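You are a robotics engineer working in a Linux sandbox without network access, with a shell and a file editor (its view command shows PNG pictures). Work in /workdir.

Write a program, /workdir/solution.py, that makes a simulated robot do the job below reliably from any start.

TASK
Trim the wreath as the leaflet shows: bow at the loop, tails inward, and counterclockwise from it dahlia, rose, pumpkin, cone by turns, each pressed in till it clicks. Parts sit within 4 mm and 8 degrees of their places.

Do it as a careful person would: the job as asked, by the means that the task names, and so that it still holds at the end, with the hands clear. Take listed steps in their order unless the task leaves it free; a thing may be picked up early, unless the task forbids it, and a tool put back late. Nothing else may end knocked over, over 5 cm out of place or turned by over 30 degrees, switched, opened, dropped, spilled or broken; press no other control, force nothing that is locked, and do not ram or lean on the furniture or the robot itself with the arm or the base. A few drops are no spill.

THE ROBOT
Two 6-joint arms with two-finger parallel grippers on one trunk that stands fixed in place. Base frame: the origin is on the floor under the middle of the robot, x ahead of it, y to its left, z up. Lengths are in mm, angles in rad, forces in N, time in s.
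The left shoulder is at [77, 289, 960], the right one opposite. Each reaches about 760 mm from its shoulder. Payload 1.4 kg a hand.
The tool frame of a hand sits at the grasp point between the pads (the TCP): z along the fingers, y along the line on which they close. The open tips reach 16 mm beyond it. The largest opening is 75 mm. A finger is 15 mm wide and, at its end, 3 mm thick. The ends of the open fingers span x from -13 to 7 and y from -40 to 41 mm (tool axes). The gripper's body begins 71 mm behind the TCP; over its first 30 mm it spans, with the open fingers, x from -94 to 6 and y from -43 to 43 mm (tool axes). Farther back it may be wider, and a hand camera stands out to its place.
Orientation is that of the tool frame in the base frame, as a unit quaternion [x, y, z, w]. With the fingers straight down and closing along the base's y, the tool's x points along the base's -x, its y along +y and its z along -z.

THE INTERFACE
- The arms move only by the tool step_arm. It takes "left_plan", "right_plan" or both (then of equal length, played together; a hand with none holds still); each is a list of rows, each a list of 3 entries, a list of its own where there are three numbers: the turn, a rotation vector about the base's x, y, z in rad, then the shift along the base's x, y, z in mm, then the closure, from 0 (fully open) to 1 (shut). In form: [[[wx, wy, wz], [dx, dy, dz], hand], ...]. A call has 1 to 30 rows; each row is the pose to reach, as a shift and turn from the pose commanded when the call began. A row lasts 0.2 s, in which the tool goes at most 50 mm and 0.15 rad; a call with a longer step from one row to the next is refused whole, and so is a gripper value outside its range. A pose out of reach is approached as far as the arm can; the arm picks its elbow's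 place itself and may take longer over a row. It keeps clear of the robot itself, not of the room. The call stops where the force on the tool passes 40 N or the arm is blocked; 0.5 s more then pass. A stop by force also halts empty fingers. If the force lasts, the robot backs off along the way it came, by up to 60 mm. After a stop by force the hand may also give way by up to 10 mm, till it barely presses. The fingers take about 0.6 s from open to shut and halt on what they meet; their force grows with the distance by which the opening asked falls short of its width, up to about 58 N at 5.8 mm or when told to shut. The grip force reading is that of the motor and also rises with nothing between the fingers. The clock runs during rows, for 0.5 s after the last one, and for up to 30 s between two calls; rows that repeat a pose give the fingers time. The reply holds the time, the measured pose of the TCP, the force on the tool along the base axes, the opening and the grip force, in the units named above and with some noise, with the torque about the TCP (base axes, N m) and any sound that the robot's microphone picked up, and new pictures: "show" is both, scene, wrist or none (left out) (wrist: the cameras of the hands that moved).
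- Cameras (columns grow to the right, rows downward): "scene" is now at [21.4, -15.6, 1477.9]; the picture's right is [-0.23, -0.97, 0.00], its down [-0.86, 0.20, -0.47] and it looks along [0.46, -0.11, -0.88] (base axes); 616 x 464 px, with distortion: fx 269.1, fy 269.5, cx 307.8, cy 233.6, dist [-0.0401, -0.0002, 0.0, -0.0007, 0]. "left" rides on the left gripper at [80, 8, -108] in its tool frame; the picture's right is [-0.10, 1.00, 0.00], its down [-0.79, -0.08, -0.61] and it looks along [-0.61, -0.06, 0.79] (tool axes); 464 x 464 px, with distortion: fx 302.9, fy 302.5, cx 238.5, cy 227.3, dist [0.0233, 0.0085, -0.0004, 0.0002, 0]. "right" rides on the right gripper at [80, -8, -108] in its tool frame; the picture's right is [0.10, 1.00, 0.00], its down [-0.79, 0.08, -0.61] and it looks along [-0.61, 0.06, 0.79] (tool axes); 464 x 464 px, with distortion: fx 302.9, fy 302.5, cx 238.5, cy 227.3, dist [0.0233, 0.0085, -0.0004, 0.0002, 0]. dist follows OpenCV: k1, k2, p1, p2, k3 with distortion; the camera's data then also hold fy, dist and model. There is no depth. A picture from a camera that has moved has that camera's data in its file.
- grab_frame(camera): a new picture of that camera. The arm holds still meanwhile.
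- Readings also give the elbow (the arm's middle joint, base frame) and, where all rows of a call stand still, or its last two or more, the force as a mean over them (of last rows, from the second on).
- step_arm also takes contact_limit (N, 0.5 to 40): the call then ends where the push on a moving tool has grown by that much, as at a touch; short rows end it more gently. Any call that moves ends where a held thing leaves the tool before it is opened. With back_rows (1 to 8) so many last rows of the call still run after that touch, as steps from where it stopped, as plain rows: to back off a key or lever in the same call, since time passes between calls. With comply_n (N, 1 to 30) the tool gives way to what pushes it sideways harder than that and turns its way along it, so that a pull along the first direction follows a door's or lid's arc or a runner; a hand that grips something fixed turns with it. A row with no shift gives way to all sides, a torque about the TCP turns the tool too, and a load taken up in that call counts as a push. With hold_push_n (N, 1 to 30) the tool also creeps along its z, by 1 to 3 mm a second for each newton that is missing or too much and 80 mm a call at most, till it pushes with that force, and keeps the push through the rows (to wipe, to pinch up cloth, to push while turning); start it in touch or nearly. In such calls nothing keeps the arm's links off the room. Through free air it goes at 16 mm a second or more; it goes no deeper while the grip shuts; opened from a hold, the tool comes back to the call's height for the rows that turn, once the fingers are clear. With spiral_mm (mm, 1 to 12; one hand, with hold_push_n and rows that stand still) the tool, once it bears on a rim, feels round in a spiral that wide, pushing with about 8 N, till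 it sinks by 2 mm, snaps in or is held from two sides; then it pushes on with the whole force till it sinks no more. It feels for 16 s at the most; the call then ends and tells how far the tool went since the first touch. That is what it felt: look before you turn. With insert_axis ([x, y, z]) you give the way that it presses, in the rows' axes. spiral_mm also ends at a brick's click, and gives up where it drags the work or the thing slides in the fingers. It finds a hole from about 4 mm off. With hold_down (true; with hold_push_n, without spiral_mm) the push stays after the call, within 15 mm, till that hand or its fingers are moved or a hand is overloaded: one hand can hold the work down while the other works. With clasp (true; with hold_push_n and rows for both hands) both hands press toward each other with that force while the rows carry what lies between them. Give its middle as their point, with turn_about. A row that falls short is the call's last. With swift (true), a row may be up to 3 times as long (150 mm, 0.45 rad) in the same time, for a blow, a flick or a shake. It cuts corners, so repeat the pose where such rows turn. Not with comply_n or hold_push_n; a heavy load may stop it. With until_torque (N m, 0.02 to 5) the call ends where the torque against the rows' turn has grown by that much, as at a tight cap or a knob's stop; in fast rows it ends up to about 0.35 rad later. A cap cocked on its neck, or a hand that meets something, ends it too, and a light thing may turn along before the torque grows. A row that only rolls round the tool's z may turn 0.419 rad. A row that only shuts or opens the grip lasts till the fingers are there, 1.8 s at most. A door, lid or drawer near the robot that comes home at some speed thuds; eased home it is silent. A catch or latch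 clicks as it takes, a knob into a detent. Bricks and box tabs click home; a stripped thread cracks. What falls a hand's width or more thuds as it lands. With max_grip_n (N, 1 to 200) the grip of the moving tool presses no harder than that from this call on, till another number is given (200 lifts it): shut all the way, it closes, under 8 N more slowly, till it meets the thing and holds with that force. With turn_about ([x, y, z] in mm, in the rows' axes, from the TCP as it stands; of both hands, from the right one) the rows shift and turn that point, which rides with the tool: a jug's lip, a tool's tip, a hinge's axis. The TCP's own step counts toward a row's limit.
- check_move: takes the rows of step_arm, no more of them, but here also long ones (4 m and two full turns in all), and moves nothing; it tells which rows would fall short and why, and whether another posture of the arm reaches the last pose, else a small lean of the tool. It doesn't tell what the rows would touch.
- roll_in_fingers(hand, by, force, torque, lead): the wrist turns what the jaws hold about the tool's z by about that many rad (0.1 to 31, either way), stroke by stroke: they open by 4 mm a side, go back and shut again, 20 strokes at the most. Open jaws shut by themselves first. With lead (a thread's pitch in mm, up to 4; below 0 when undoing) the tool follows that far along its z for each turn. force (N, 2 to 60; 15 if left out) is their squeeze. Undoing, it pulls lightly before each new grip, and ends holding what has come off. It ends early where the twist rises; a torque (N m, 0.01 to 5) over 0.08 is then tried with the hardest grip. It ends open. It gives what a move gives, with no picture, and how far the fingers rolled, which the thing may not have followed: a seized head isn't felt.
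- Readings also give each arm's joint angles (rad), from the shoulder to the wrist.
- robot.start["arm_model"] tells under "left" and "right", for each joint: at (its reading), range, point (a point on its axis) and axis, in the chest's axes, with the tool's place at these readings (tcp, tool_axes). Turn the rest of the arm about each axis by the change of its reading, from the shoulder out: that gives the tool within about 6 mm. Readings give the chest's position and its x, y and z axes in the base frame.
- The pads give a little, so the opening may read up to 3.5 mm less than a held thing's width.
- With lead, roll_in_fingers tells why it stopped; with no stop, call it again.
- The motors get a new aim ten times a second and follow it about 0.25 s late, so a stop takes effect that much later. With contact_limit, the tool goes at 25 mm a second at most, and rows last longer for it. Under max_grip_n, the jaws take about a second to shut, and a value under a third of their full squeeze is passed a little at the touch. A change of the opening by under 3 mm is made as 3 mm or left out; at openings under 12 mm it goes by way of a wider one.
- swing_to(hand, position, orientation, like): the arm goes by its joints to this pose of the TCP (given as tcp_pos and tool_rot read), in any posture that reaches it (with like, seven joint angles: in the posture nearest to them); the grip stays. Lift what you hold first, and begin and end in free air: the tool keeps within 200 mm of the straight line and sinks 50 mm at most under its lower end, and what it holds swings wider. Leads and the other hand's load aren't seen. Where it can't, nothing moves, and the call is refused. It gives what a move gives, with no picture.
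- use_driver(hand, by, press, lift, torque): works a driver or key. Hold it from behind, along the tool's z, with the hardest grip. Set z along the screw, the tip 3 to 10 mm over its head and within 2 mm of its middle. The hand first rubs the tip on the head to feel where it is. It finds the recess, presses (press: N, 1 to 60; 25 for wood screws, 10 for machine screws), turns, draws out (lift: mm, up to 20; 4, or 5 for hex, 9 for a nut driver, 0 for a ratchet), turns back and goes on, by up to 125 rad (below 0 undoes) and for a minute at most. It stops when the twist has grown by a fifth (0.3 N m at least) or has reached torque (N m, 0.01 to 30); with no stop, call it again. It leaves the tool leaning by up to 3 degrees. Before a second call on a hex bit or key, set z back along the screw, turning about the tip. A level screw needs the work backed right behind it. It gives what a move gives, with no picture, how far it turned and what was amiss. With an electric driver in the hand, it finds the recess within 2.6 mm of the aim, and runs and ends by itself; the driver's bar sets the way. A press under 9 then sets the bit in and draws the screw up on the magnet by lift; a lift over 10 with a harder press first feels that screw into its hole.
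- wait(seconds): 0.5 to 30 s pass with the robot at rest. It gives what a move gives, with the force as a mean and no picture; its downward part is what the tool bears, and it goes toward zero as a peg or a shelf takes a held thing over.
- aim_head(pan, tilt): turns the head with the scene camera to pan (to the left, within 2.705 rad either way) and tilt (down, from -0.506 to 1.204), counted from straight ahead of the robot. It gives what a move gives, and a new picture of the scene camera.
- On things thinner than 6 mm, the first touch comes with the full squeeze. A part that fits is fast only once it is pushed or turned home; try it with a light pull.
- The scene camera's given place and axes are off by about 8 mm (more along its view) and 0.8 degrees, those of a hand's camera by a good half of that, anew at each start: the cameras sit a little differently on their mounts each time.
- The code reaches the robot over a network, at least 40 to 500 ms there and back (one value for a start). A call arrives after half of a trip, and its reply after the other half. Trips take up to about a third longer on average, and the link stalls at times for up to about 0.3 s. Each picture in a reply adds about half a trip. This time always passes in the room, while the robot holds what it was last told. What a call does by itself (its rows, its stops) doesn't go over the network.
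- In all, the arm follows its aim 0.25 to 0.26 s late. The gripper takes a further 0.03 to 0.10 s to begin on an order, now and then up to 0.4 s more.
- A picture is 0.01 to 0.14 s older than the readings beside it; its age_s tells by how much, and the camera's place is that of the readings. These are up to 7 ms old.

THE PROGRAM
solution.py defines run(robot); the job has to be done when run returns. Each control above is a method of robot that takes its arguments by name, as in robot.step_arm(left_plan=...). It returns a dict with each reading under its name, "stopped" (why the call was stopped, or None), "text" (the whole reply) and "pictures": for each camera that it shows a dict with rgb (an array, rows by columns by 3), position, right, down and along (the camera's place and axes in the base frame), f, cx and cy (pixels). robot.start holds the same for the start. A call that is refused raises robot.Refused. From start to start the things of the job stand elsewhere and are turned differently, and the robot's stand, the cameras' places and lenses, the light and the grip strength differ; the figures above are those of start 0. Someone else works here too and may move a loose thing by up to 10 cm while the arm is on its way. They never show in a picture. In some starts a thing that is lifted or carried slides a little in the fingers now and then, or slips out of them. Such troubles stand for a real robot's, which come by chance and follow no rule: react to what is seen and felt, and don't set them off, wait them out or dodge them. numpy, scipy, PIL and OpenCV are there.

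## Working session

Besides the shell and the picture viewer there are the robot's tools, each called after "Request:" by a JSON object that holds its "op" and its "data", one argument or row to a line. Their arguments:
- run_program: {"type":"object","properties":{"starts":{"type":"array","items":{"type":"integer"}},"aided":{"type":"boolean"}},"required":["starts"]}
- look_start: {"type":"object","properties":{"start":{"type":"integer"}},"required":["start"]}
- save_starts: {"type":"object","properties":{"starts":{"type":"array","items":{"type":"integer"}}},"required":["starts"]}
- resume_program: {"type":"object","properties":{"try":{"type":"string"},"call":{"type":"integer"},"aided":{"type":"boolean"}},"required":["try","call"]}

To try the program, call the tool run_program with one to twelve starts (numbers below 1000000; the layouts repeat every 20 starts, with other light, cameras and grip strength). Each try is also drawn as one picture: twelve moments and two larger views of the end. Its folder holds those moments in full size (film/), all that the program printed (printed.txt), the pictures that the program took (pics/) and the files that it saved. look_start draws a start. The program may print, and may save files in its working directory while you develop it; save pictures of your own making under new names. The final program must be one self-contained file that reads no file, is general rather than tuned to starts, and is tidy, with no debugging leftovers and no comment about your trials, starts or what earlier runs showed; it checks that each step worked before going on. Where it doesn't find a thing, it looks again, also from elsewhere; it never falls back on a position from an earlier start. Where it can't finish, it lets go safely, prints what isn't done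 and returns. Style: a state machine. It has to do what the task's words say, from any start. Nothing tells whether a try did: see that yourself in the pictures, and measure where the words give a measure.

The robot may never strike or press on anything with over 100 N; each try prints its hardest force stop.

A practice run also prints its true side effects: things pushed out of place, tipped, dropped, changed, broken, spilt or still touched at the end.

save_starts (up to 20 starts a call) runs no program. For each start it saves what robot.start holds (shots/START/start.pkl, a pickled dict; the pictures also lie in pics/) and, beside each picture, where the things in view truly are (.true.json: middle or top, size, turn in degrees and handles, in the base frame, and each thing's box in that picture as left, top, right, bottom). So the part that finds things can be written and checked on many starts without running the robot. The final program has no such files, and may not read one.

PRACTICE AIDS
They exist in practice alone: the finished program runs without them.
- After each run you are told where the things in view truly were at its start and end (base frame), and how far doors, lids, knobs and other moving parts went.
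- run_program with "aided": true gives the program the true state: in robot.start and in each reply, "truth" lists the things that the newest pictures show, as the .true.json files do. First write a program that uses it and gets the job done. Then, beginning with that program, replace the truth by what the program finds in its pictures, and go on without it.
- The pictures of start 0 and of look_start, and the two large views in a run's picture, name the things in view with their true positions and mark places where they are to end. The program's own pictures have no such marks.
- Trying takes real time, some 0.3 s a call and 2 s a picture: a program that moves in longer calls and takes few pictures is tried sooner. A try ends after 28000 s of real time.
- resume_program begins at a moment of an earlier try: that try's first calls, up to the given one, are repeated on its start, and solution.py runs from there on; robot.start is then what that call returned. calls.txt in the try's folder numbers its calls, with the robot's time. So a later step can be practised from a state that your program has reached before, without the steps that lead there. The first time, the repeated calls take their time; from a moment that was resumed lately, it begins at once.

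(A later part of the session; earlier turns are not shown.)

Request:
{"op": "run_program", "data": {
  "starts": [176,196,216,170,169,153,140,141,143,146,151,157],
  "aided": false
}}

```text
start 176: the program ran to its end; ended at 2835 s after 1617 calls; force stops 0; side effects: none; picture: runs/034_start176/film.png
truly, at the start (base frame, mm): wreath ring middle [537.0, 66.0, 749.0], turned -93.0 degrees; dahlia pick middle [456.0, -246.0, 768.0], turned -90.0 degrees; rose pick middle [442.0, 471.0, 764.0], turned 45.0 degrees; pumpkin pick middle [717.0, -150.0, 758.0], turned 97.0 degrees; cone pick middle [302.0, 430.0, 761.0], turned 115.0 degrees; dahlia pick middle [756.0, 462.0, 762.0], turned 104.0 degrees; rose pick middle [695.0, 327.0, 764.0], turned 47.0 degrees; pumpkin pick middle [350.0, -357.0, 758.0], turned 130.0 degrees; cone pick middle [375.0, -165.0, 781.0], turned -90.0 degrees; rose pick middle [538.0, 306.0, 770.0], turned -90.0 degrees; pumpkin pick middle [533.0, 448.0, 758.0], turned -69.0 degrees; cone pick middle [615.0, 385.0, 781.0], turned -90.0 degrees; dahlia pick middle [376.0, -246.0, 768.0], turned -90.0 degrees; rose pick middle [458.0, 306.0, 770.0], turned -90.0 degrees; pumpkin pick middle [540.0, -395.0, 758.0], turned 102.0 degrees; cone pick middle [535.0, -245.0, 781.0], turned -90.0 degrees
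truly, at the end (base frame, mm): wreath ring middle [519.0, 61.0, 749.0], turned -91.0 degrees; dahlia pick middle [359.0, 40.0, 766.0], turned -14.0 degrees; rose pick middle [575.0, 154.0, 768.0], turned -41.0 degrees; pumpkin pick middle [404.0, -45.0, 774.0], turned 82.0 degrees; cone pick middle [382.0, 84.0, 779.0], turned 97.0 degrees; dahlia pick middle [620.0, 133.0, 766.0], turned 99.0 degrees; rose pick middle [531.0, -51.0, 768.0], turned 62.0 degrees; pumpkin pick middle [376.0, 134.0, 774.0], turned -163.0 degrees; cone pick middle [454.0, -49.0, 779.0], turned -82.0 degrees; dahlia pick middle [493.0, -79.0, 766.0], turned 67.0 degrees; rose pick middle [396.0, 2.0, 768.0], turned -164.0 degrees; pumpkin pick middle [548.0, 194.0, 774.0], turned 14.0 degrees; cone pick middle [499.0, 179.0, 779.0], turned -81.0 degrees; dahlia pick middle [452.0, 194.0, 766.0], turned -115.0 degrees; rose pick middle [426.0, 155.0, 768.0], turned -71.0 degrees; pumpkin pick middle [585.0, -51.0, 774.0], turned -179.0 degrees
17 of 17 parts have clicked home.

start 196: the program ran to its end; ended at 2530 s after 1593 calls; force stops 0; side effects: none; picture: runs/034_start196/film.png
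truly, at the start (base frame, mm): wreath ring middle [537.0, 66.0, 749.0], turned -93.0 degrees; dahlia pick middle [456.0, -246.0, 768.0], turned -90.0 degrees; rose pick middle [442.0, 471.0, 764.0], turned 45.0 degrees; cone pick middle [302.0, 430.0, 761.0], turned 115.0 degrees; dahlia pick middle [756.0, 462.0, 762.0], turned 104.0 degrees; rose pick middle [695.0, 327.0, 764.0], turned 47.0 degrees; pumpkin pick middle [350.0, -357.0, 758.0], turned 130.0 degrees; cone pick middle [375.0, -165.0, 781.0], turned -90.0 degrees; rose pick middle [538.0, 306.0, 770.0], turned -90.0 degrees; pumpkin pick middle [533.0, 448.0, 758.0], turned -69.0 degrees; cone pick middle [615.0, 385.0, 781.0], turned -90.0 degrees; dahlia pick middle [376.0, -246.0, 768.0], turned -90.0 degrees; rose pick middle [458.0, 306.0, 770.0], turned -90.0 degrees; pumpkin pick middle [540.0, -395.0, 758.0], turned 102.0 degrees; cone pick middle [535.0, -245.0, 781.0], turned -90.0 degrees; ribbon bow middle [498.0, -335.0, 760.0], turned 21.0 degrees
truly, at the end (base frame, mm): wreath ring middle [526.0, 61.0, 749.0], turned -93.0 degrees; dahlia pick middle [464.0, 197.0, 766.0], turned -117.0 degrees; rose pick middle [586.0, 152.0, 768.0], turned -48.0 degrees; pumpkin pick middle [407.0, -40.0, 774.0], turned -154.0 degrees; cone pick middle [391.0, 90.0, 779.0], turned 43.0 degrees; dahlia pick middle [630.0, 129.0, 766.0], turned 97.0 degrees; rose pick middle [432.0, 156.0, 768.0], turned 88.0 degrees; pumpkin pick middle [387.0, 141.0, 774.0], turned -178.0 degrees; cone pick middle [457.0, -45.0, 779.0], turned -80.0 degrees; dahlia pick middle [363.0, 46.0, 766.0], turned 160.0 degrees; rose pick middle [541.0, -51.0, 768.0], turned -126.0 degrees; pumpkin pick middle [560.0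, 194.0, 774.0], turned 7.0 degrees; cone pick middle [511.0, 180.0, 779.0], turned -85.0 degrees; dahlia pick middle [496.0, -78.0, 766.0], turned -5.0 degrees; rose pick middle [402.0, 8.0, 768.0], turned -166.0 degrees; pumpkin pick middle [588.0, -53.0, 774.0], turned 162.0 degrees
Setback: no rose is where one seemed to be.
Setback: the pumpkin didn't find its hole.
17 of 17 parts have clicked home.

start 216: the program ran to its end; ended at 2409 s after 1468 calls; force stops 0; side effects: none; picture: runs/034_start216/film.png
truly, at the start (base frame, mm): wreath ring middle [537.0, 66.0, 749.0], turned -93.0 degrees; dahlia pick middle [456.0, -246.0, 768.0], turned -90.0 degrees; rose pick middle [442.0, 471.0, 764.0], turned 45.0 degrees; cone pick middle [302.0, 431.0, 761.0], turned 115.0 degrees; dahlia pick middle [756.0, 462.0, 762.0], turned 104.0 degrees; rose pick middle [695.0, 327.0, 764.0], turned 47.0 degrees; pumpkin pick middle [350.0, -357.0, 758.0], turned 130.0 degrees; cone pick middle [375.0, -165.0, 781.0], turned -90.0 degrees; rose pick middle [538.0, 306.0, 770.0], turned -90.0 degrees; pumpkin pick middle [533.0, 448.0, 758.0], turned -69.0 degrees; cone pick middle [615.0, 385.0, 781.0], turned -90.0 degrees; dahlia pick middle [376.0, -246.0, 768.0], turned -90.0 degrees; rose pick middle [458.0, 306.0, 770.0], turned -90.0 degrees; pumpkin pick middle [540.0, -395.0, 758.0], turned 102.0 degrees; cone pick middle [535.0, -245.0, 781.0], turned -90.0 degrees; ribbon bow middle [498.0, -334.0, 760.0], turned 21.0 degrees
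truly, at the end (base frame, mm): wreath ring middle [529.0, 64.0, 749.0], turned -93.0 degrees; dahlia pick middle [466.0, 200.0, 766.0], turned -25.0 degrees; rose pick middle [587.0, 156.0, 768.0], turned -41.0 degrees; pumpkin pick middle [593.0, -49.0, 774.0], turned 87.0 degrees; cone pick middle [393.0, 90.0, 779.0], turned 9.0 degrees; dahlia pick middle [632.0, 133.0, 766.0], turned 101.0 degrees; rose pick middle [433.0, 158.0, 768.0], turned 54.0 degrees; pumpkin pick middle [388.0, 141.0, 774.0], turned -170.0 degrees; cone pick middle [607.0, -1.0, 779.0], turned -3.0 degrees; dahlia pick middle [500.0, -76.0, 766.0], turned 66.0 degrees; rose pick middle [405.0, 8.0, 768.0], turned -164.0 degrees; pumpkin pick middle [561.0, 196.0, 774.0], turned -178.0 degrees; cone pick middle [512.0, 182.0, 779.0], turned -85.0 degrees; dahlia pick middle [367.0, 48.0, 766.0], turned 57.0 degrees; rose pick middle [545.0, -50.0, 768.0], turned -152.0 degrees; pumpkin pick middle [412.0, -40.0, 774.0], turned -116.0 degrees
Setback: no rose is where one seemed to be.
17 of 17 parts have clicked home.

start 170: the program ran to its end; ended at 2714 s after 1558 calls; force stops 0; side effects: wr rose0 on the floor; picture: runs/034_start170/film.png
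truly, at the start (base frame, mm): wreath ring middle [506.0, -42.0, 749.0], turned -88.0 degrees; dahlia pick middle [576.0, -512.0, 762.0], turned 57.0 degrees; rose pick middle [322.0, 365.0, 764.0], turned -105.0 degrees; pumpkin pick middle [461.0, -464.0, 758.0], turned -178.0 degrees; cone pick middle [401.0, 374.0, 759.0], turned 113.0 degrees; dahlia pick middle [555.0, 333.0, 753.0], turned -51.0 degrees; rose pick middle [336.0, 278.0, 764.0], turned -111.0 degrees; pumpkin pick middle [455.0, -265.0, 776.0], turned -90.0 degrees; cone pick middle [375.0, -265.0, 781.0], turned -90.0 degrees; dahlia pick middle [383.0, -458.0, 762.0], turned -130.0 degrees; rose pick middle [538.0, 206.0, 770.0], turned -90.0 degrees; pumpkin pick middle [321.0, 198.0, 762.0], turned 122.0 degrees; dahlia pick middle [329.0, -355.0, 762.0], turned 1.0 degrees; pumpkin pick middle [656.0, -452.0, 758.0], turned -127.0 degrees; cone pick middle [557.0, -394.0, 759.0], turned -83.0 degrees; ribbon bow middle [664.0, -299.0, 760.0], turned -116.0 degrees
truly, at the end (base frame, mm): wreath ring middle [488.0, -40.0, 749.0], turned -87.0 degrees; dahlia pick middle [473.0, -183.0, 766.0], turned 124.0 degrees; pumpkin pick middle [340.0, 22.0, 774.0], turned -173.0 degrees; cone pick middle [572.0, -96.0, 779.0], turned 80.0 degrees; dahlia pick middle [585.0, 37.0, 766.0], turned -128.0 degrees; rose pick middle [366.0, -106.0, 768.0], turned 66.0 degrees; pumpkin pick middle [563.0, -146.0, 774.0], turned -85.0 degrees; cone pick middle [433.0, -155.0, 779.0], turned -61.0 degrees; dahlia pick middle [411.0, 88.0, 766.0], turned -74.0 degrees; rose pick middle [385.0, 41.0, 768.0], turned 136.0 degrees; pumpkin pick middle [506.0, 95.0, 774.0], turned -119.0 degrees; cone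 pick middle [350.0, -28.0, 779.0], turned 177.0 degrees; dahlia pick middle [331.0, -74.0, 766.0], turned -33.0 degrees; rose pick middle [535.0, 51.0, 768.0], turned 131.0 degrees; pumpkin pick middle [382.0, -155.0, 774.0], turned 32.0 degrees; cone pick middle [459.0, 76.0, 779.0], turned -11.0 degrees
Setback: the rose has slipped out of the fingers.
Setback: no rose is where one seemed to be.
Setback: no rose is where one seemed to be.
Setback: no rose is where one seemed to be.
Setback: no rose is where one seemed to be.
Setback: no rose is where one seemed to be.
Setback: no rose is where one seemed to be.
Setback: no rose is where one seemed to be.
Setback: no rose is where one seemed to be.
Setback: no rose is where one seemed to be.
Setback: no rose is where one seemed to be.
Setback: no rose is where one seemed to be.
Setback: no rose is where one seemed to be.
Setback: no rose is where one seemed to be.
Setback: no rose is where one seemed to be.
Not done: the rose at hole 14 isn't in.
16 of 17 parts have clicked home.

start 169: the program ran to its end; ended at 2770 s after 1446 calls; force stops 1, the hardest at 44 N; side effects: none; picture: runs/034_start169/film.png
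truly, at the start (base frame, mm): wreath ring middle [508.0, -20.0, 749.0], turned -92.0 degrees; dahlia pick middle [456.0, -346.0, 768.0], turned -90.0 degrees; rose pick middle [329.0, 198.0, 764.0], turned -11.0 degrees; cone pick middle [375.0, 285.0, 781.0], turned -90.0 degrees; dahlia pick middle [536.0, 284.0, 768.0], turned -90.0 degrees; rose pick middle [618.0, 206.0, 770.0], turned -90.0 degrees; pumpkin pick middle [516.0, -222.0, 759.0], turned -108.0 degrees; cone pick middle [387.0, -459.0, 760.0], turned 165.0 degrees; rose pick middle [445.0, 362.0, 764.0], turned 35.0 degrees; pumpkin pick middle [376.0, 366.0, 758.0], turned 58.0 degrees; cone pick middle [615.0, 285.0, 781.0], turned -90.0 degrees; dahlia pick middle [321.0, -350.0, 762.0], turned 82.0 degrees; rose pick middle [752.0, 221.0, 764.0], turned -97.0 degrees; pumpkin pick middle [690.0, -205.0, 758.0], turned 76.0 degrees; cone pick middle [536.0, -387.0, 768.0], turned 54.0 degrees; ribbon bow middle [580.0, -490.0, 760.0], turned -164.0 degrees
truly, at the end (base frame, mm): wreath ring middle [505.0, -19.0, 749.0], turned -92.0 degrees; dahlia pick middle [438.0, 118.0, 766.0], turned 19.0 degrees; rose pick middle [522.0, -128.0, 768.0], turned -67.0 degrees; pumpkin pick middle [389.0, -124.0, 774.0], turned -108.0 degrees; cone pick middle [486.0, 100.0, 779.0], turned -134.0 degrees; dahlia pick middle [607.0, 50.0, 766.0], turned -158.0 degrees; rose pick middle [383.0, -75.0, 768.0], turned -132.0 degrees; pumpkin pick middle [362.0, 56.0, 774.0], turned 89.0 degrees; cone pick middle [368.0, 6.0, 779.0], turned 110.0 degrees; dahlia pick middle [344.0, -37.0, 766.0], turned 13.0 degrees; rose pick middle [407.0, 75.0, 768.0], turned 45.0 degrees; pumpkin pick middle [534.0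, 115.0, 774.0], turned 90.0 degrees; cone pick middle [439.0, -128.0, 779.0], turned -116.0 degrees; dahlia pick middle [479.0, -159.0, 766.0], turned 15.0 degrees; rose pick middle [562.0, 74.0, 768.0], turned -57.0 degrees; pumpkin pick middle [570.0, -131.0, 774.0], turned -87.0 degrees
Setback: the way to the pumpkin is blocked.
Setback: no cone is where one seemed to be.
17 of 17 parts have clicked home.

start 153: the program ran to its end; ended at 2775 s after 1601 calls; force stops 0; side effects: none; picture: runs/034_start153/film.png
truly, at the start (base frame, mm): wreath ring middle [531.0, -30.0, 749.0], turned -90.0 degrees; dahlia pick middle [534.0, -381.0, 762.0], turned 63.0 degrees; rose pick middle [336.0, 280.0, 764.0], turned 167.0 degrees; pumpkin pick middle [679.0, -481.0, 758.0], turned -83.0 degrees; cone pick middle [389.0, 349.0, 760.0], turned -64.0 degrees; rose pick middle [666.0, 194.0, 764.0], turned -18.0 degrees; pumpkin pick middle [435.0, -431.0, 758.0], turned 102.0 degrees; cone pick middle [375.0, -265.0, 781.0], turned -90.0 degrees; dahlia pick middle [696.0, -310.0, 762.0], turned -140.0 degrees; pumpkin pick middle [450.0, 353.0, 758.0], turned -159.0 degrees; cone pick middle [606.0, 329.0, 763.0], turned 112.0 degrees; dahlia pick middle [376.0, -346.0, 768.0], turned -90.0 degrees; rose pick middle [458.0, 206.0, 770.0], turned -90.0 degrees; pumpkin pick middle [573.0, -214.0, 758.0], turned 18.0 degrees; cone pick middle [365.0, -470.0, 762.0], turned -25.0 degrees; ribbon bow middle [547.0, -491.0, 754.0], turned 15.0 degrees
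truly, at the end (base frame, mm): wreath ring middle [521.0, -30.0, 749.0], turned -87.0 degrees; dahlia pick middle [504.0, -174.0, 766.0], turned 148.0 degrees; rose pick middle [397.0, -94.0, 768.0], turned 52.0 degrees; pumpkin pick middle [413.0, -144.0, 774.0], turned -103.0 degrees; cone pick middle [464.0, -144.0, 779.0], turned 10.0 degrees; dahlia pick middle [444.0, 98.0, 766.0], turned -148.0 degrees; rose pick middle [571.0, 67.0, 768.0], turned -45.0 degrees; pumpkin pick middle [373.0, 33.0, 774.0], turned 166.0 degrees; cone pick middle [604.0, -87.0, 779.0], turned -142.0 degrees; dahlia pick middle [619.0, 49.0, 766.0], turned 26.0 degrees; rose pick middle [417.0, 57.0, 768.0], turned 28.0 degrees; pumpkin pick middle [540.0, 105.0, 774.0], turned 79.0 degrees; cone pick middle [383.0, -16.0, 779.0], turned 165.0 degrees; dahlia pick middle [361.0, -64.0, 766.0], turned -147.0 degrees; rose pick middle [546.0, -143.0, 768.0], turned -158.0 degrees; pumpkin pick middle [595.0, -137.0, 774.0], turned -53.0 degrees
Setback: the dahlia has slipped out of the fingers.
Setback: the dahlia doesn't show in the fingers.
Setback: no rose is where one seemed to be.
Setback: the cone is no longer there.
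Setback: no cone is where one seemed to be.
Setback: no cone is where one seemed to be.
Setback: no cone is where one seemed to be.
17 of 17 parts have clicked home.

start 140: the program ran to its end; ended at 2789 s after 1447 calls; force stops 0; side effects: none; picture: runs/034_start140/film.png
truly, at the start (base frame, mm): wreath ring middle [431.0, -80.0, 749.0], turned -90.0 degrees; dahlia pick middle [486.0, -563.0, 762.0], turned -58.0 degrees; rose pick middle [358.0, 236.0, 770.0], turned -90.0 degrees; pumpkin pick middle [435.0, -315.0, 776.0], turned -90.0 degrees; cone pick middle [276.0, 282.0, 759.0], turned -78.0 degrees; dahlia pick middle [506.0, 291.0, 762.0], turned -48.0 degrees; rose pick middle [518.0, 156.0, 770.0], turned -90.0 degrees; pumpkin pick middle [336.0, -483.0, 758.0], turned -30.0 degrees; cone pick middle [275.0, -315.0, 781.0], turned -90.0 degrees; dahlia pick middle [545.0, -470.0, 762.0], turned -161.0 degrees; rose pick middle [438.0, 156.0, 770.0], turned -90.0 degrees; pumpkin pick middle [217.0, 149.0, 758.0], turned 118.0 degrees; dahlia pick middle [226.0, -475.0, 762.0], turned 166.0 degrees; rose pick middle [358.0, 156.0, 770.0], turned -90.0 degrees; pumpkin pick middle [561.0, -269.0, 762.0], turned 54.0 degrees; cone pick middle [678.0, -368.0, 760.0], turned -73.0 degrees
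truly, at the end (base frame, mm): wreath ring middle [429.0, -81.0, 749.0], turned -90.0 degrees; dahlia pick middle [407.0, -222.0, 766.0], turned -9.0 degrees; rose pick middle [304.0, -141.0, 768.0], turned 117.0 degrees; pumpkin pick middle [497.0, -192.0, 774.0], turned -99.0 degrees; cone pick middle [509.0, -143.0, 779.0], turned -76.0 degrees; dahlia pick middle [361.0, 51.0, 766.0], turned -108.0 degrees; rose pick middle [332.0, 7.0, 768.0], turned 130.0 degrees; pumpkin pick middle [316.0, -188.0, 774.0], turned -133.0 degrees; cone pick middle [366.0, -191.0, 779.0], turned 169.0 degrees; dahlia pick middle [270.0, -103.0, 766.0], turned -13.0 degrees; rose pick middle [449.0, -195.0, 768.0], turned -158.0 degrees; pumpkin pick middle [457.0, 53.0, 774.0], turned 106.0 degrees; cone pick middle [408.0, 37.0, 779.0], turned -123.0 degrees; dahlia pick middle [530.0, -8.0, 766.0], turned 96.0 degrees; rose pick middle [487.0, 9.0, 768.0], turned -145.0 degrees; pumpkin pick middle [286.0, -9.0, 774.0], turned -107.0 degrees
Setback: the dahlia is no longer there.
17 of 17 parts have clicked home.

start 141: the program ran to its end; ended at 2493 s after 1457 calls; force stops 0; side effects: none; picture: runs/034_start141/film.png
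truly, at the start (base frame, mm): wreath ring middle [473.0, 35.0, 749.0], turned -91.0 degrees; dahlia pick middle [452.0, -461.0, 762.0], turned 33.0 degrees; rose pick middle [655.0, 252.0, 764.0], turned -177.0 degrees; pumpkin pick middle [684.0, -238.0, 758.0], turned -134.0 degrees; cone pick middle [261.0, 351.0, 760.0], turned -163.0 degrees; dahlia pick middle [448.0, 416.0, 762.0], turned 9.0 degrees; rose pick middle [568.0, 256.0, 770.0], turned -90.0 degrees; pumpkin pick middle [405.0, -215.0, 776.0], turned -90.0 degrees; cone pick middle [259.0, -227.0, 760.0], turned -134.0 degrees; pumpkin pick middle [271.0, 296.0, 758.0], turned 92.0 degrees; cone pick middle [731.0, 348.0, 760.0], turned -8.0 degrees; dahlia pick middle [280.0, -338.0, 762.0], turned -32.0 degrees; rose pick middle [408.0, 256.0, 770.0], turned -90.0 degrees; pumpkin pick middle [607.0, -393.0, 758.0], turned -148.0 degrees; cone pick middle [718.0, -367.0, 759.0], turned -161.0 degrees; ribbon bow middle [378.0, -345.0, 760.0], turned -159.0 degrees
truly, at the end (base frame, mm): wreath ring middle [460.0, 31.0, 749.0], turned -92.0 degrees; dahlia pick middle [432.0, -110.0, 766.0], turned 98.0 degrees; rose pick middle [517.0, 118.0, 768.0], turned 172.0 degrees; pumpkin pick middle [318.0, 106.0, 774.0], turned -77.0 degrees; cone pick middle [441.0, 150.0, 779.0], turned 114.0 degrees; dahlia pick middle [393.0, 164.0, 766.0], turned -148.0 degrees; rose pick middle [337.0, -26.0, 768.0], turned -166.0 degrees; pumpkin pick middle [344.0, -74.0, 774.0], turned -71.0 degrees; cone pick middle [323.0, 55.0, 779.0], turned -144.0 degrees; dahlia pick middle [298.0, 10.0, 766.0], turned -161.0 degrees; rose pick middle [363.0, 122.0, 768.0], turned 96.0 degrees; pumpkin pick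 middle [490.0, 164.0, 774.0], turned 4.0 degrees; cone pick middle [538.0, -33.0, 779.0], turned -159.0 degrees; dahlia pick middle [562.0, 101.0, 766.0], turned 138.0 degrees; rose pick middle [477.0, -83.0, 768.0], turned -153.0 degrees; pumpkin pick middle [525.0, -81.0, 774.0], turned 115.0 degrees
Setback: the dahlia is no longer there.
Setback: no rose is where one seemed to be.
Setback: no rose is where one seemed to be.
17 of 17 parts have clicked home.

start 143: the program ran to its end; ended at 2874 s after 1468 calls; force stops 0; side effects: none; picture: runs/034_start143/film.png
truly, at the start (base frame, mm): wreath ring middle [431.0, 20.0, 749.0], turned -90.0 degrees; dahlia pick middle [343.0, -342.0, 754.0], turned 83.0 degrees; rose pick middle [316.0, 412.0, 751.0], turned -111.0 degrees; pumpkin pick middle [534.0, -450.0, 758.0], turned -43.0 degrees; cone pick middle [210.0, 319.0, 760.0], turned -146.0 degrees; dahlia pick middle [569.0, 294.0, 762.0], turned 12.0 degrees; rose pick middle [427.0, 416.0, 764.0], turned 178.0 degrees; pumpkin pick middle [343.0, -153.0, 762.0], turned 131.0 degrees; cone pick middle [275.0, -215.0, 781.0], turned -90.0 degrees; dahlia pick middle [564.0, -220.0, 752.0], turned -65.0 degrees; rose pick middle [438.0, 256.0, 770.0], turned -90.0 degrees; pumpkin pick middle [211.0, 262.0, 762.0], turned 103.0 degrees; cone pick middle [557.0, 412.0, 759.0], turned 16.0 degrees; dahlia pick middle [253.0, -389.0, 762.0], turned 53.0 degrees; rose pick middle [358.0, 256.0, 770.0], turned -90.0 degrees; pumpkin pick middle [603.0, -279.0, 758.0], turned 98.0 degrees
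truly, at the end (base frame, mm): wreath ring middle [427.0, 21.0, 749.0], turned -90.0 degrees; dahlia pick middle [267.0, -5.0, 766.0], turned -91.0 degrees; rose pick middle [328.0, 114.0, 768.0], turned 8.0 degrees; pumpkin pick middle [314.0, -87.0, 774.0], turned -135.0 degrees; cone pick middle [290.0, 42.0, 779.0], turned 121.0 degrees; dahlia pick middle [356.0, 155.0, 766.0], turned 49.0 degrees; rose pick middle [300.0, -38.0, 768.0], turned 67.0 degrees; pumpkin pick middle [453.0, 155.0, 774.0], turned 75.0 degrees; cone pick middle [364.0, -90.0, 779.0], turned 149.0 degrees; dahlia pick middle [526.0, 93.0, 766.0], turned 167.0 degrees; rose pick middle [483.0, 111.0, 768.0], turned -141.0 degrees; pumpkin pick middle [495.0, -90.0, 774.0], turned 61.0 degrees; cone pick middle [405.0, 139.0, 779.0], turned 136.0 degrees; dahlia pick middle [403.0, -121.0, 766.0], turned 126.0 degrees; rose pick middle [443.0, -93.0, 768.0], turned 115.0 degrees; pumpkin pick middle [283.0, 92.0, 774.0], turned -107.0 degrees
17 of 17 parts have clicked home.

start 146: the program ran to its end; ended at 2825 s after 1601 calls; force stops 0; side effects: none; picture: runs/034_start146/film.png
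truly, at the start (base frame, mm): wreath ring middle [428.0, -5.0, 749.0], turned -90.0 degrees; dahlia pick middle [315.0, -380.0, 762.0], turned -55.0 degrees; rose pick middle [236.0, 207.0, 764.0], turned 172.0 degrees; pumpkin pick middle [529.0, -405.0, 758.0], turned 89.0 degrees; cone pick middle [277.0, 356.0, 760.0], turned 65.0 degrees; dahlia pick middle [505.0, 319.0, 762.0], turned -160.0 degrees; rose pick middle [684.0, 212.0, 764.0], turned 32.0 degrees; pumpkin pick middle [590.0, -263.0, 758.0], turned 135.0 degrees; cone pick middle [275.0, -265.0, 781.0], turned -90.0 degrees; rose pick middle [438.0, 206.0, 770.0], turned -90.0 degrees; pumpkin pick middle [389.0, 398.0, 758.0], turned 66.0 degrees; cone pick middle [587.0, 229.0, 760.0], turned -57.0 degrees; dahlia pick middle [222.0, -380.0, 762.0], turned -27.0 degrees; rose pick middle [358.0, 206.0, 770.0], turned -90.0 degrees; cone pick middle [487.0, -495.0, 759.0], turned 93.0 degrees; ribbon bow middle [304.0, -479.0, 753.0], turned 118.0 degrees
truly, at the end (base frame, mm): wreath ring middle [420.0, -3.0, 749.0], turned -89.0 degrees; dahlia pick middle [259.0, -32.0, 766.0], turned 151.0 degrees; rose pick middle [301.0, -66.0, 768.0], turned -150.0 degrees; pumpkin pick middle [492.0, -111.0, 774.0], turned 132.0 degrees; cone pick middle [395.0, 115.0, 779.0], turned 133.0 degrees; dahlia pick middle [347.0, 130.0, 766.0], turned 18.0 degrees; rose pick middle [321.0, 88.0, 768.0], turned -24.0 degrees; pumpkin pick middle [275.0, 64.0, 774.0], turned 178.0 degrees; cone pick middle [361.0, -115.0, 779.0], turned 158.0 degrees; dahlia pick middle [518.0, 74.0, 766.0], turned 113.0 degrees; rose pick middle [474.0, 89.0, 768.0], turned -143.0 degrees; pumpkin pick middle [443.0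, 132.0, 774.0], turned 51.0 degrees; cone pick middle [283.0, 14.0, 779.0], turned 36.0 degrees; dahlia pick middle [400.0, -144.0, 766.0], turned 102.0 degrees; rose pick middle [440.0, -111.0, 768.0], turned -3.0 degrees; pumpkin pick middle [310.0, -114.0, 774.0], turned 6.0 degrees
17 of 17 parts have clicked home.

start 151: the program ran to its end; ended at 2717 s after 1594 calls; force stops 0; side effects: none; picture: runs/034_start151/film.png
truly, at the start (base frame, mm): wreath ring middle [431.0, 70.0, 749.0], turned -90.0 degrees; rose pick middle [358.0, 386.0, 770.0], turned -90.0 degrees; pumpkin pick middle [581.0, -160.0, 758.0], turned -132.0 degrees; cone pick middle [259.0, 486.0, 759.0], turned 44.0 degrees; dahlia pick middle [426.0, 439.0, 753.0], turned -20.0 degrees; rose pick middle [507.0, 433.0, 764.0], turned -28.0 degrees; pumpkin pick middle [355.0, -165.0, 776.0], turned -90.0 degrees; cone pick middle [294.0, -332.0, 760.0], turned 131.0 degrees; dahlia pick middle [516.0, -246.0, 768.0], turned -90.0 degrees; rose pick middle [224.0, 372.0, 764.0], turned 62.0 degrees; pumpkin pick middle [230.0, 303.0, 759.0], turned 24.0 degrees; cone pick middle [672.0, 396.0, 759.0], turned -29.0 degrees; dahlia pick middle [243.0, -218.0, 762.0], turned -33.0 degrees; rose pick middle [358.0, 306.0, 770.0], turned -90.0 degrees; cone pick middle [226.0, -145.0, 761.0], turned -121.0 degrees; ribbon bow middle [414.0, -346.0, 761.0], turned 64.0 degrees
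truly, at the end (base frame, mm): wreath ring middle [427.0, 70.0, 749.0], turned -89.0 degrees; dahlia pick middle [265.0, 44.0, 766.0], turned 139.0 degrees; rose pick middle [304.0, 7.0, 768.0], turned 155.0 degrees; pumpkin pick middle [282.0, 139.0, 774.0], turned -136.0 degrees; cone pick middle [403.0, 187.0, 779.0], turned -177.0 degrees; dahlia pick middle [526.0, 144.0, 766.0], turned 107.0 degrees; rose pick middle [328.0, 156.0, 768.0], turned 143.0 degrees; pumpkin pick middle [315.0, -40.0, 774.0], turned -67.0 degrees; cone pick middle [366.0, -41.0, 779.0], turned 101.0 degrees; dahlia pick middle [356.0, 201.0, 766.0], turned -92.0 degrees; rose pick middle [481.0, 164.0, 768.0], turned -50.0 degrees; pumpkin pick middle [452.0, 204.0, 774.0], turned 86.0 degrees; cone pick middle [290.0, 89.0, 779.0], turned 42.0 degrees; dahlia pick middle [406.0, -74.0, 766.0], turned -109.0 degrees; rose pick middle [448.0, -43.0, 768.0], turned -150.0 degrees; pumpkin pick middle [496.0, -40.0, 774.0], turned -174.0 degrees
Setback: the dahlia has slipped out of the fingers.
Setback: no rose is where one seemed to be.
17 of 17 parts have clicked home.

start 157: the program ran to its end; ended at 2466 s after 1345 calls; force stops 0; side effects: none; picture: runs/034_start157/film.png
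truly, at the start (base frame, mm): wreath ring middle [444.0, 20.0, 749.0], turned -94.0 degrees; dahlia pick middle [356.0, -296.0, 768.0], turned -90.0 degrees; rose pick middle [317.0, 407.0, 764.0], turned -17.0 degrees; pumpkin pick middle [580.0, -327.0, 762.0], turned -21.0 degrees; cone pick middle [235.0, 404.0, 759.0], turned 58.0 degrees; dahlia pick middle [436.0, 334.0, 768.0], turned -90.0 degrees; rose pick middle [509.0, 378.0, 764.0], turned -86.0 degrees; pumpkin pick middle [355.0, -215.0, 776.0], turned -90.0 degrees; cone pick middle [275.0, -215.0, 781.0], turned -90.0 degrees; dahlia pick middle [261.0, -422.0, 762.0], turned -73.0 degrees; rose pick middle [405.0, 412.0, 764.0], turned -25.0 degrees; pumpkin pick middle [242.0, 252.0, 770.0], turned 101.0 degrees; cone pick middle [586.0, 249.0, 760.0], turned -157.0 degrees; dahlia pick middle [232.0, -315.0, 762.0], turned -113.0 degrees; rose pick middle [696.0, 293.0, 764.0], turned -10.0 degrees; pumpkin pick middle [594.0, -236.0, 758.0], turned -132.0 degrees
truly, at the end (base frame, mm): wreath ring middle [439.0, 22.0, 749.0], turned -94.0 degrees; dahlia pick middle [545.0, 87.0, 766.0], turned -111.0 degrees; rose pick middle [501.0, 108.0, 768.0], turned -143.0 degrees; pumpkin pick middle [299.0, 101.0, 774.0], turned 141.0 degrees; cone pick middle [424.0, 141.0, 779.0], turned 133.0 degrees; dahlia pick middle [377.0, 157.0, 766.0], turned -119.0 degrees; rose pick middle [451.0, -94.0, 768.0], turned 178.0 degrees; pumpkin pick middle [320.0, -80.0, 774.0], turned -1.0 degrees; cone pick middle [370.0, -85.0, 779.0], turned 142.0 degrees; dahlia pick middle [275.0, 7.0, 766.0], turned 137.0 degrees; rose pick middle [315.0, -30.0, 768.0], turned -132.0 degrees; pumpkin pick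 middle [473.0, 154.0, 774.0], turned 131.0 degrees; cone pick middle [303.0, 50.0, 779.0], turned -158.0 degrees; dahlia pick middle [407.0, -120.0, 766.0], turned -160.0 degrees; rose pick middle [350.0, 118.0, 768.0], turned -110.0 degrees; pumpkin pick middle [501.0, -93.0, 774.0], turned 133.0 degrees
Setback: the cone is no longer there.
Setback: the cone has slid in the fingers.
17 of 17 parts have clicked home.
```

```bash
cd /workdir; cmp solution.py tmp/final_034.py && echo same; cat tmp/check.py; ls runs | tail -15; ls tmp | head -100
```

```text
same
"check.py PREFIX: end states of unaided runs, from the told truth (tmp/endPREFIX.txt) and the last head picture"
import sys,json;sys.path.insert(0,'/workdir/dev')
from S import *
pre=sys.argv[1];ims=[];ims2=[];lab=[];Z=dict(d=766,r=768,p=774,c=779)
def load(d,f):
    J=json.load(open(d+f[:-3]+'json'));J['rgb']=cv2.imread(d+f)[...,::-1];return View('scene',J)
for line in open('/workdir/tmp/end%s.txt'%pre):
    n,a,b,parts=line.strip().split('|');a=np.array(a.split(),float);b=np.array(b.split(),float);yaw=rad(b[2]+90)
    ring=Ring(np.r_[b[:2]-21*np.array([np.cos(yaw),np.sin(yaw)]),yaw]);P=[(p.split()[0],np.array(p.split()[1:],float)) for p in parts.split(';')]
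    hs=[norm(ring.holes()[:,:2]-x[:2]).argmin() for k,x in P];ok=all(HOLE_KINDS[h].name[0]==k and x[2]==Z[k] for (k,x),h in zip(P,hs))
    from scipy.optimize import least_squares
    ring.where=least_squares(lambda w:np.concatenate([ring.holes(w)[h,:2]-x[:2] for (k,x),h in zip(P,hs) if k!='r']),ring.where).x
    err={k:max(norm(ring.holes()[h,:2]-x[:2]) for (kk,x),h in zip(P,hs) if kk==k) for k in 'drpc'}
    d='/workdir/runs/%s_start%s/pics/'%(pre,n);fs=sorted((f for f in os.listdir(d) if f.endswith('scene.png')),key=lambda f:int(f.split('_')[0]))
    # head camera pose: the empty ring's holes in the first picture, set onto the true ring at the start
    first=load(d,[f for f in fs if int(f.split('_')[0])>0][0]);first.pose=scaled_pose(first);seen=find_room(first).ring
    v=load(d,fs[-1]);v.pose=first.pose.shifted(np.r_[a-21*np.array([np.cos(seen.where[2]),np.sin(seen.where[2])])-seen.where[:2],0]);white=table_colour([v],ring)
    for reaches in ((8,5,3,2,1),(3,2,1,1)):
        s=Sight(v,white);pts=np.array([seated(ring,h).middle for h in range(1,17,2)])
        px=np.array([v.project(fit_part(seated(ring,h),spread(.001,[6,6,.1]),[s],reaches).part.middle) for h in range(1,17,2)])
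        v.pose=trued_pose(v,np.tile(px,(4,1)),np.tile(pts,(4,1)))
    s=Sight(v,white);p=seated(ring,0);fit=fit_part(p,spread([.01,.01,.2],[4,4,.5]),[s])
    print(n,ok,'worst xy',{k:round(float(e),1) for k,e in err.items()},'ring moved %.0f'%norm(b[:2]-a),'| px rest %.1f | bow turn %.1f deg, off %.1f mm'%(norm(px-v.project(pts)).max(),np.degrees(turn_vector(fit.part.pose.rot@p.pose.rot.T)[2]),norm(fit.part.middle-p.middle)))
    g=ring.where[:2]-square_grid(215.,1.1);im=sample(s.image,v.project(lift(g,772.)))
    ims.append((255*np.clip(im[...,::-1]/1.3,0,1)**.7).astype(np.uint8));lab.append(n);ims2.append(overlay(p,[s],400,110))
tiles(ims,lab,1600);os.replace('/workdir/tmp/m.png','/workdir/tmp/m2.png');tiles(ims2,lab,1600)
031_start116
032_start116
033_start116
034_start140
034_start141
034_start143
034_start146
034_start151
034_start153
034_start157
034_start169
034_start170
034_start176
034_start196
034_start216
__pycache__
a.txt
a1.py
a2.py
a20.py
a20_025_start0.pk
a20_025_start12.pk
a21.py
a21_025_start0.pk
a21_025_start12.pk
a22.py
a22_025_start0.pk
a22_025_start12.pk
a3.py
a4.py
a5.py
a6.py
a7.py
a8.py
b1.py
b2.py
b2a.txt
b2b.txt
b3.py
b9.py
base.py
bench_old_bow.txt
byaw.py
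c1.py
c2.py
c3.py
c4.py
c5.py
c8.py
c9.py
check.py
d1.py
d2.py
d3.py
d4.py
d5.py
d6.py
d7.py
drift.py
e1.py
e25.py
e26.py
e27.py
e28.py
ed.py
end028.txt
end029.txt
f1.py
f2.py
f3.py
final_028.py
final_029.py
final_034.py
fits.py
g1.py
g2.py
g3.py
g4.py
g5.py
g6.py
h1.py
h2.py
h3.py
h4.py
h5.py
ins.pk
ins.py
j1.py
j2.py
j3.py
j4.py
j5.py
j6.py
j7.py
j8.py
k1.py
kin0.py
left.png
m.png
m0.png
m1.png
m1.py
m2.png
mont.py
o0.txt
o1
o1.py
o1.txt
o2
osc.py
p1.py
r1.py
r10.py
r2.py
r3.py
```

```bash
cd /workdir; ls runs/034_start170; cat runs/034_start170/printed.txt | head -150
```

```text
calls.txt
film
film.png
pics
printed.txt
solution.py
Setback: the rose has slipped out of the fingers.
Setback: no rose is where one seemed to be.
Setback: no rose is where one seemed to be.
Setback: no rose is where one seemed to be.
Setback: no rose is where one seemed to be.
Setback: no rose is where one seemed to be.
Setback: no rose is where one seemed to be.
Setback: no rose is where one seemed to be.
Setback: no rose is where one seemed to be.
Setback: no rose is where one seemed to be.
Setback: no rose is where one seemed to be.
Setback: no rose is where one seemed to be.
Setback: no rose is where one seemed to be.
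Setback: no rose is where one seemed to be.
Setback: no rose is where one seemed to be.
Not done: the rose at hole 14 isn't in.
16 of 17 parts have clicked home.
```

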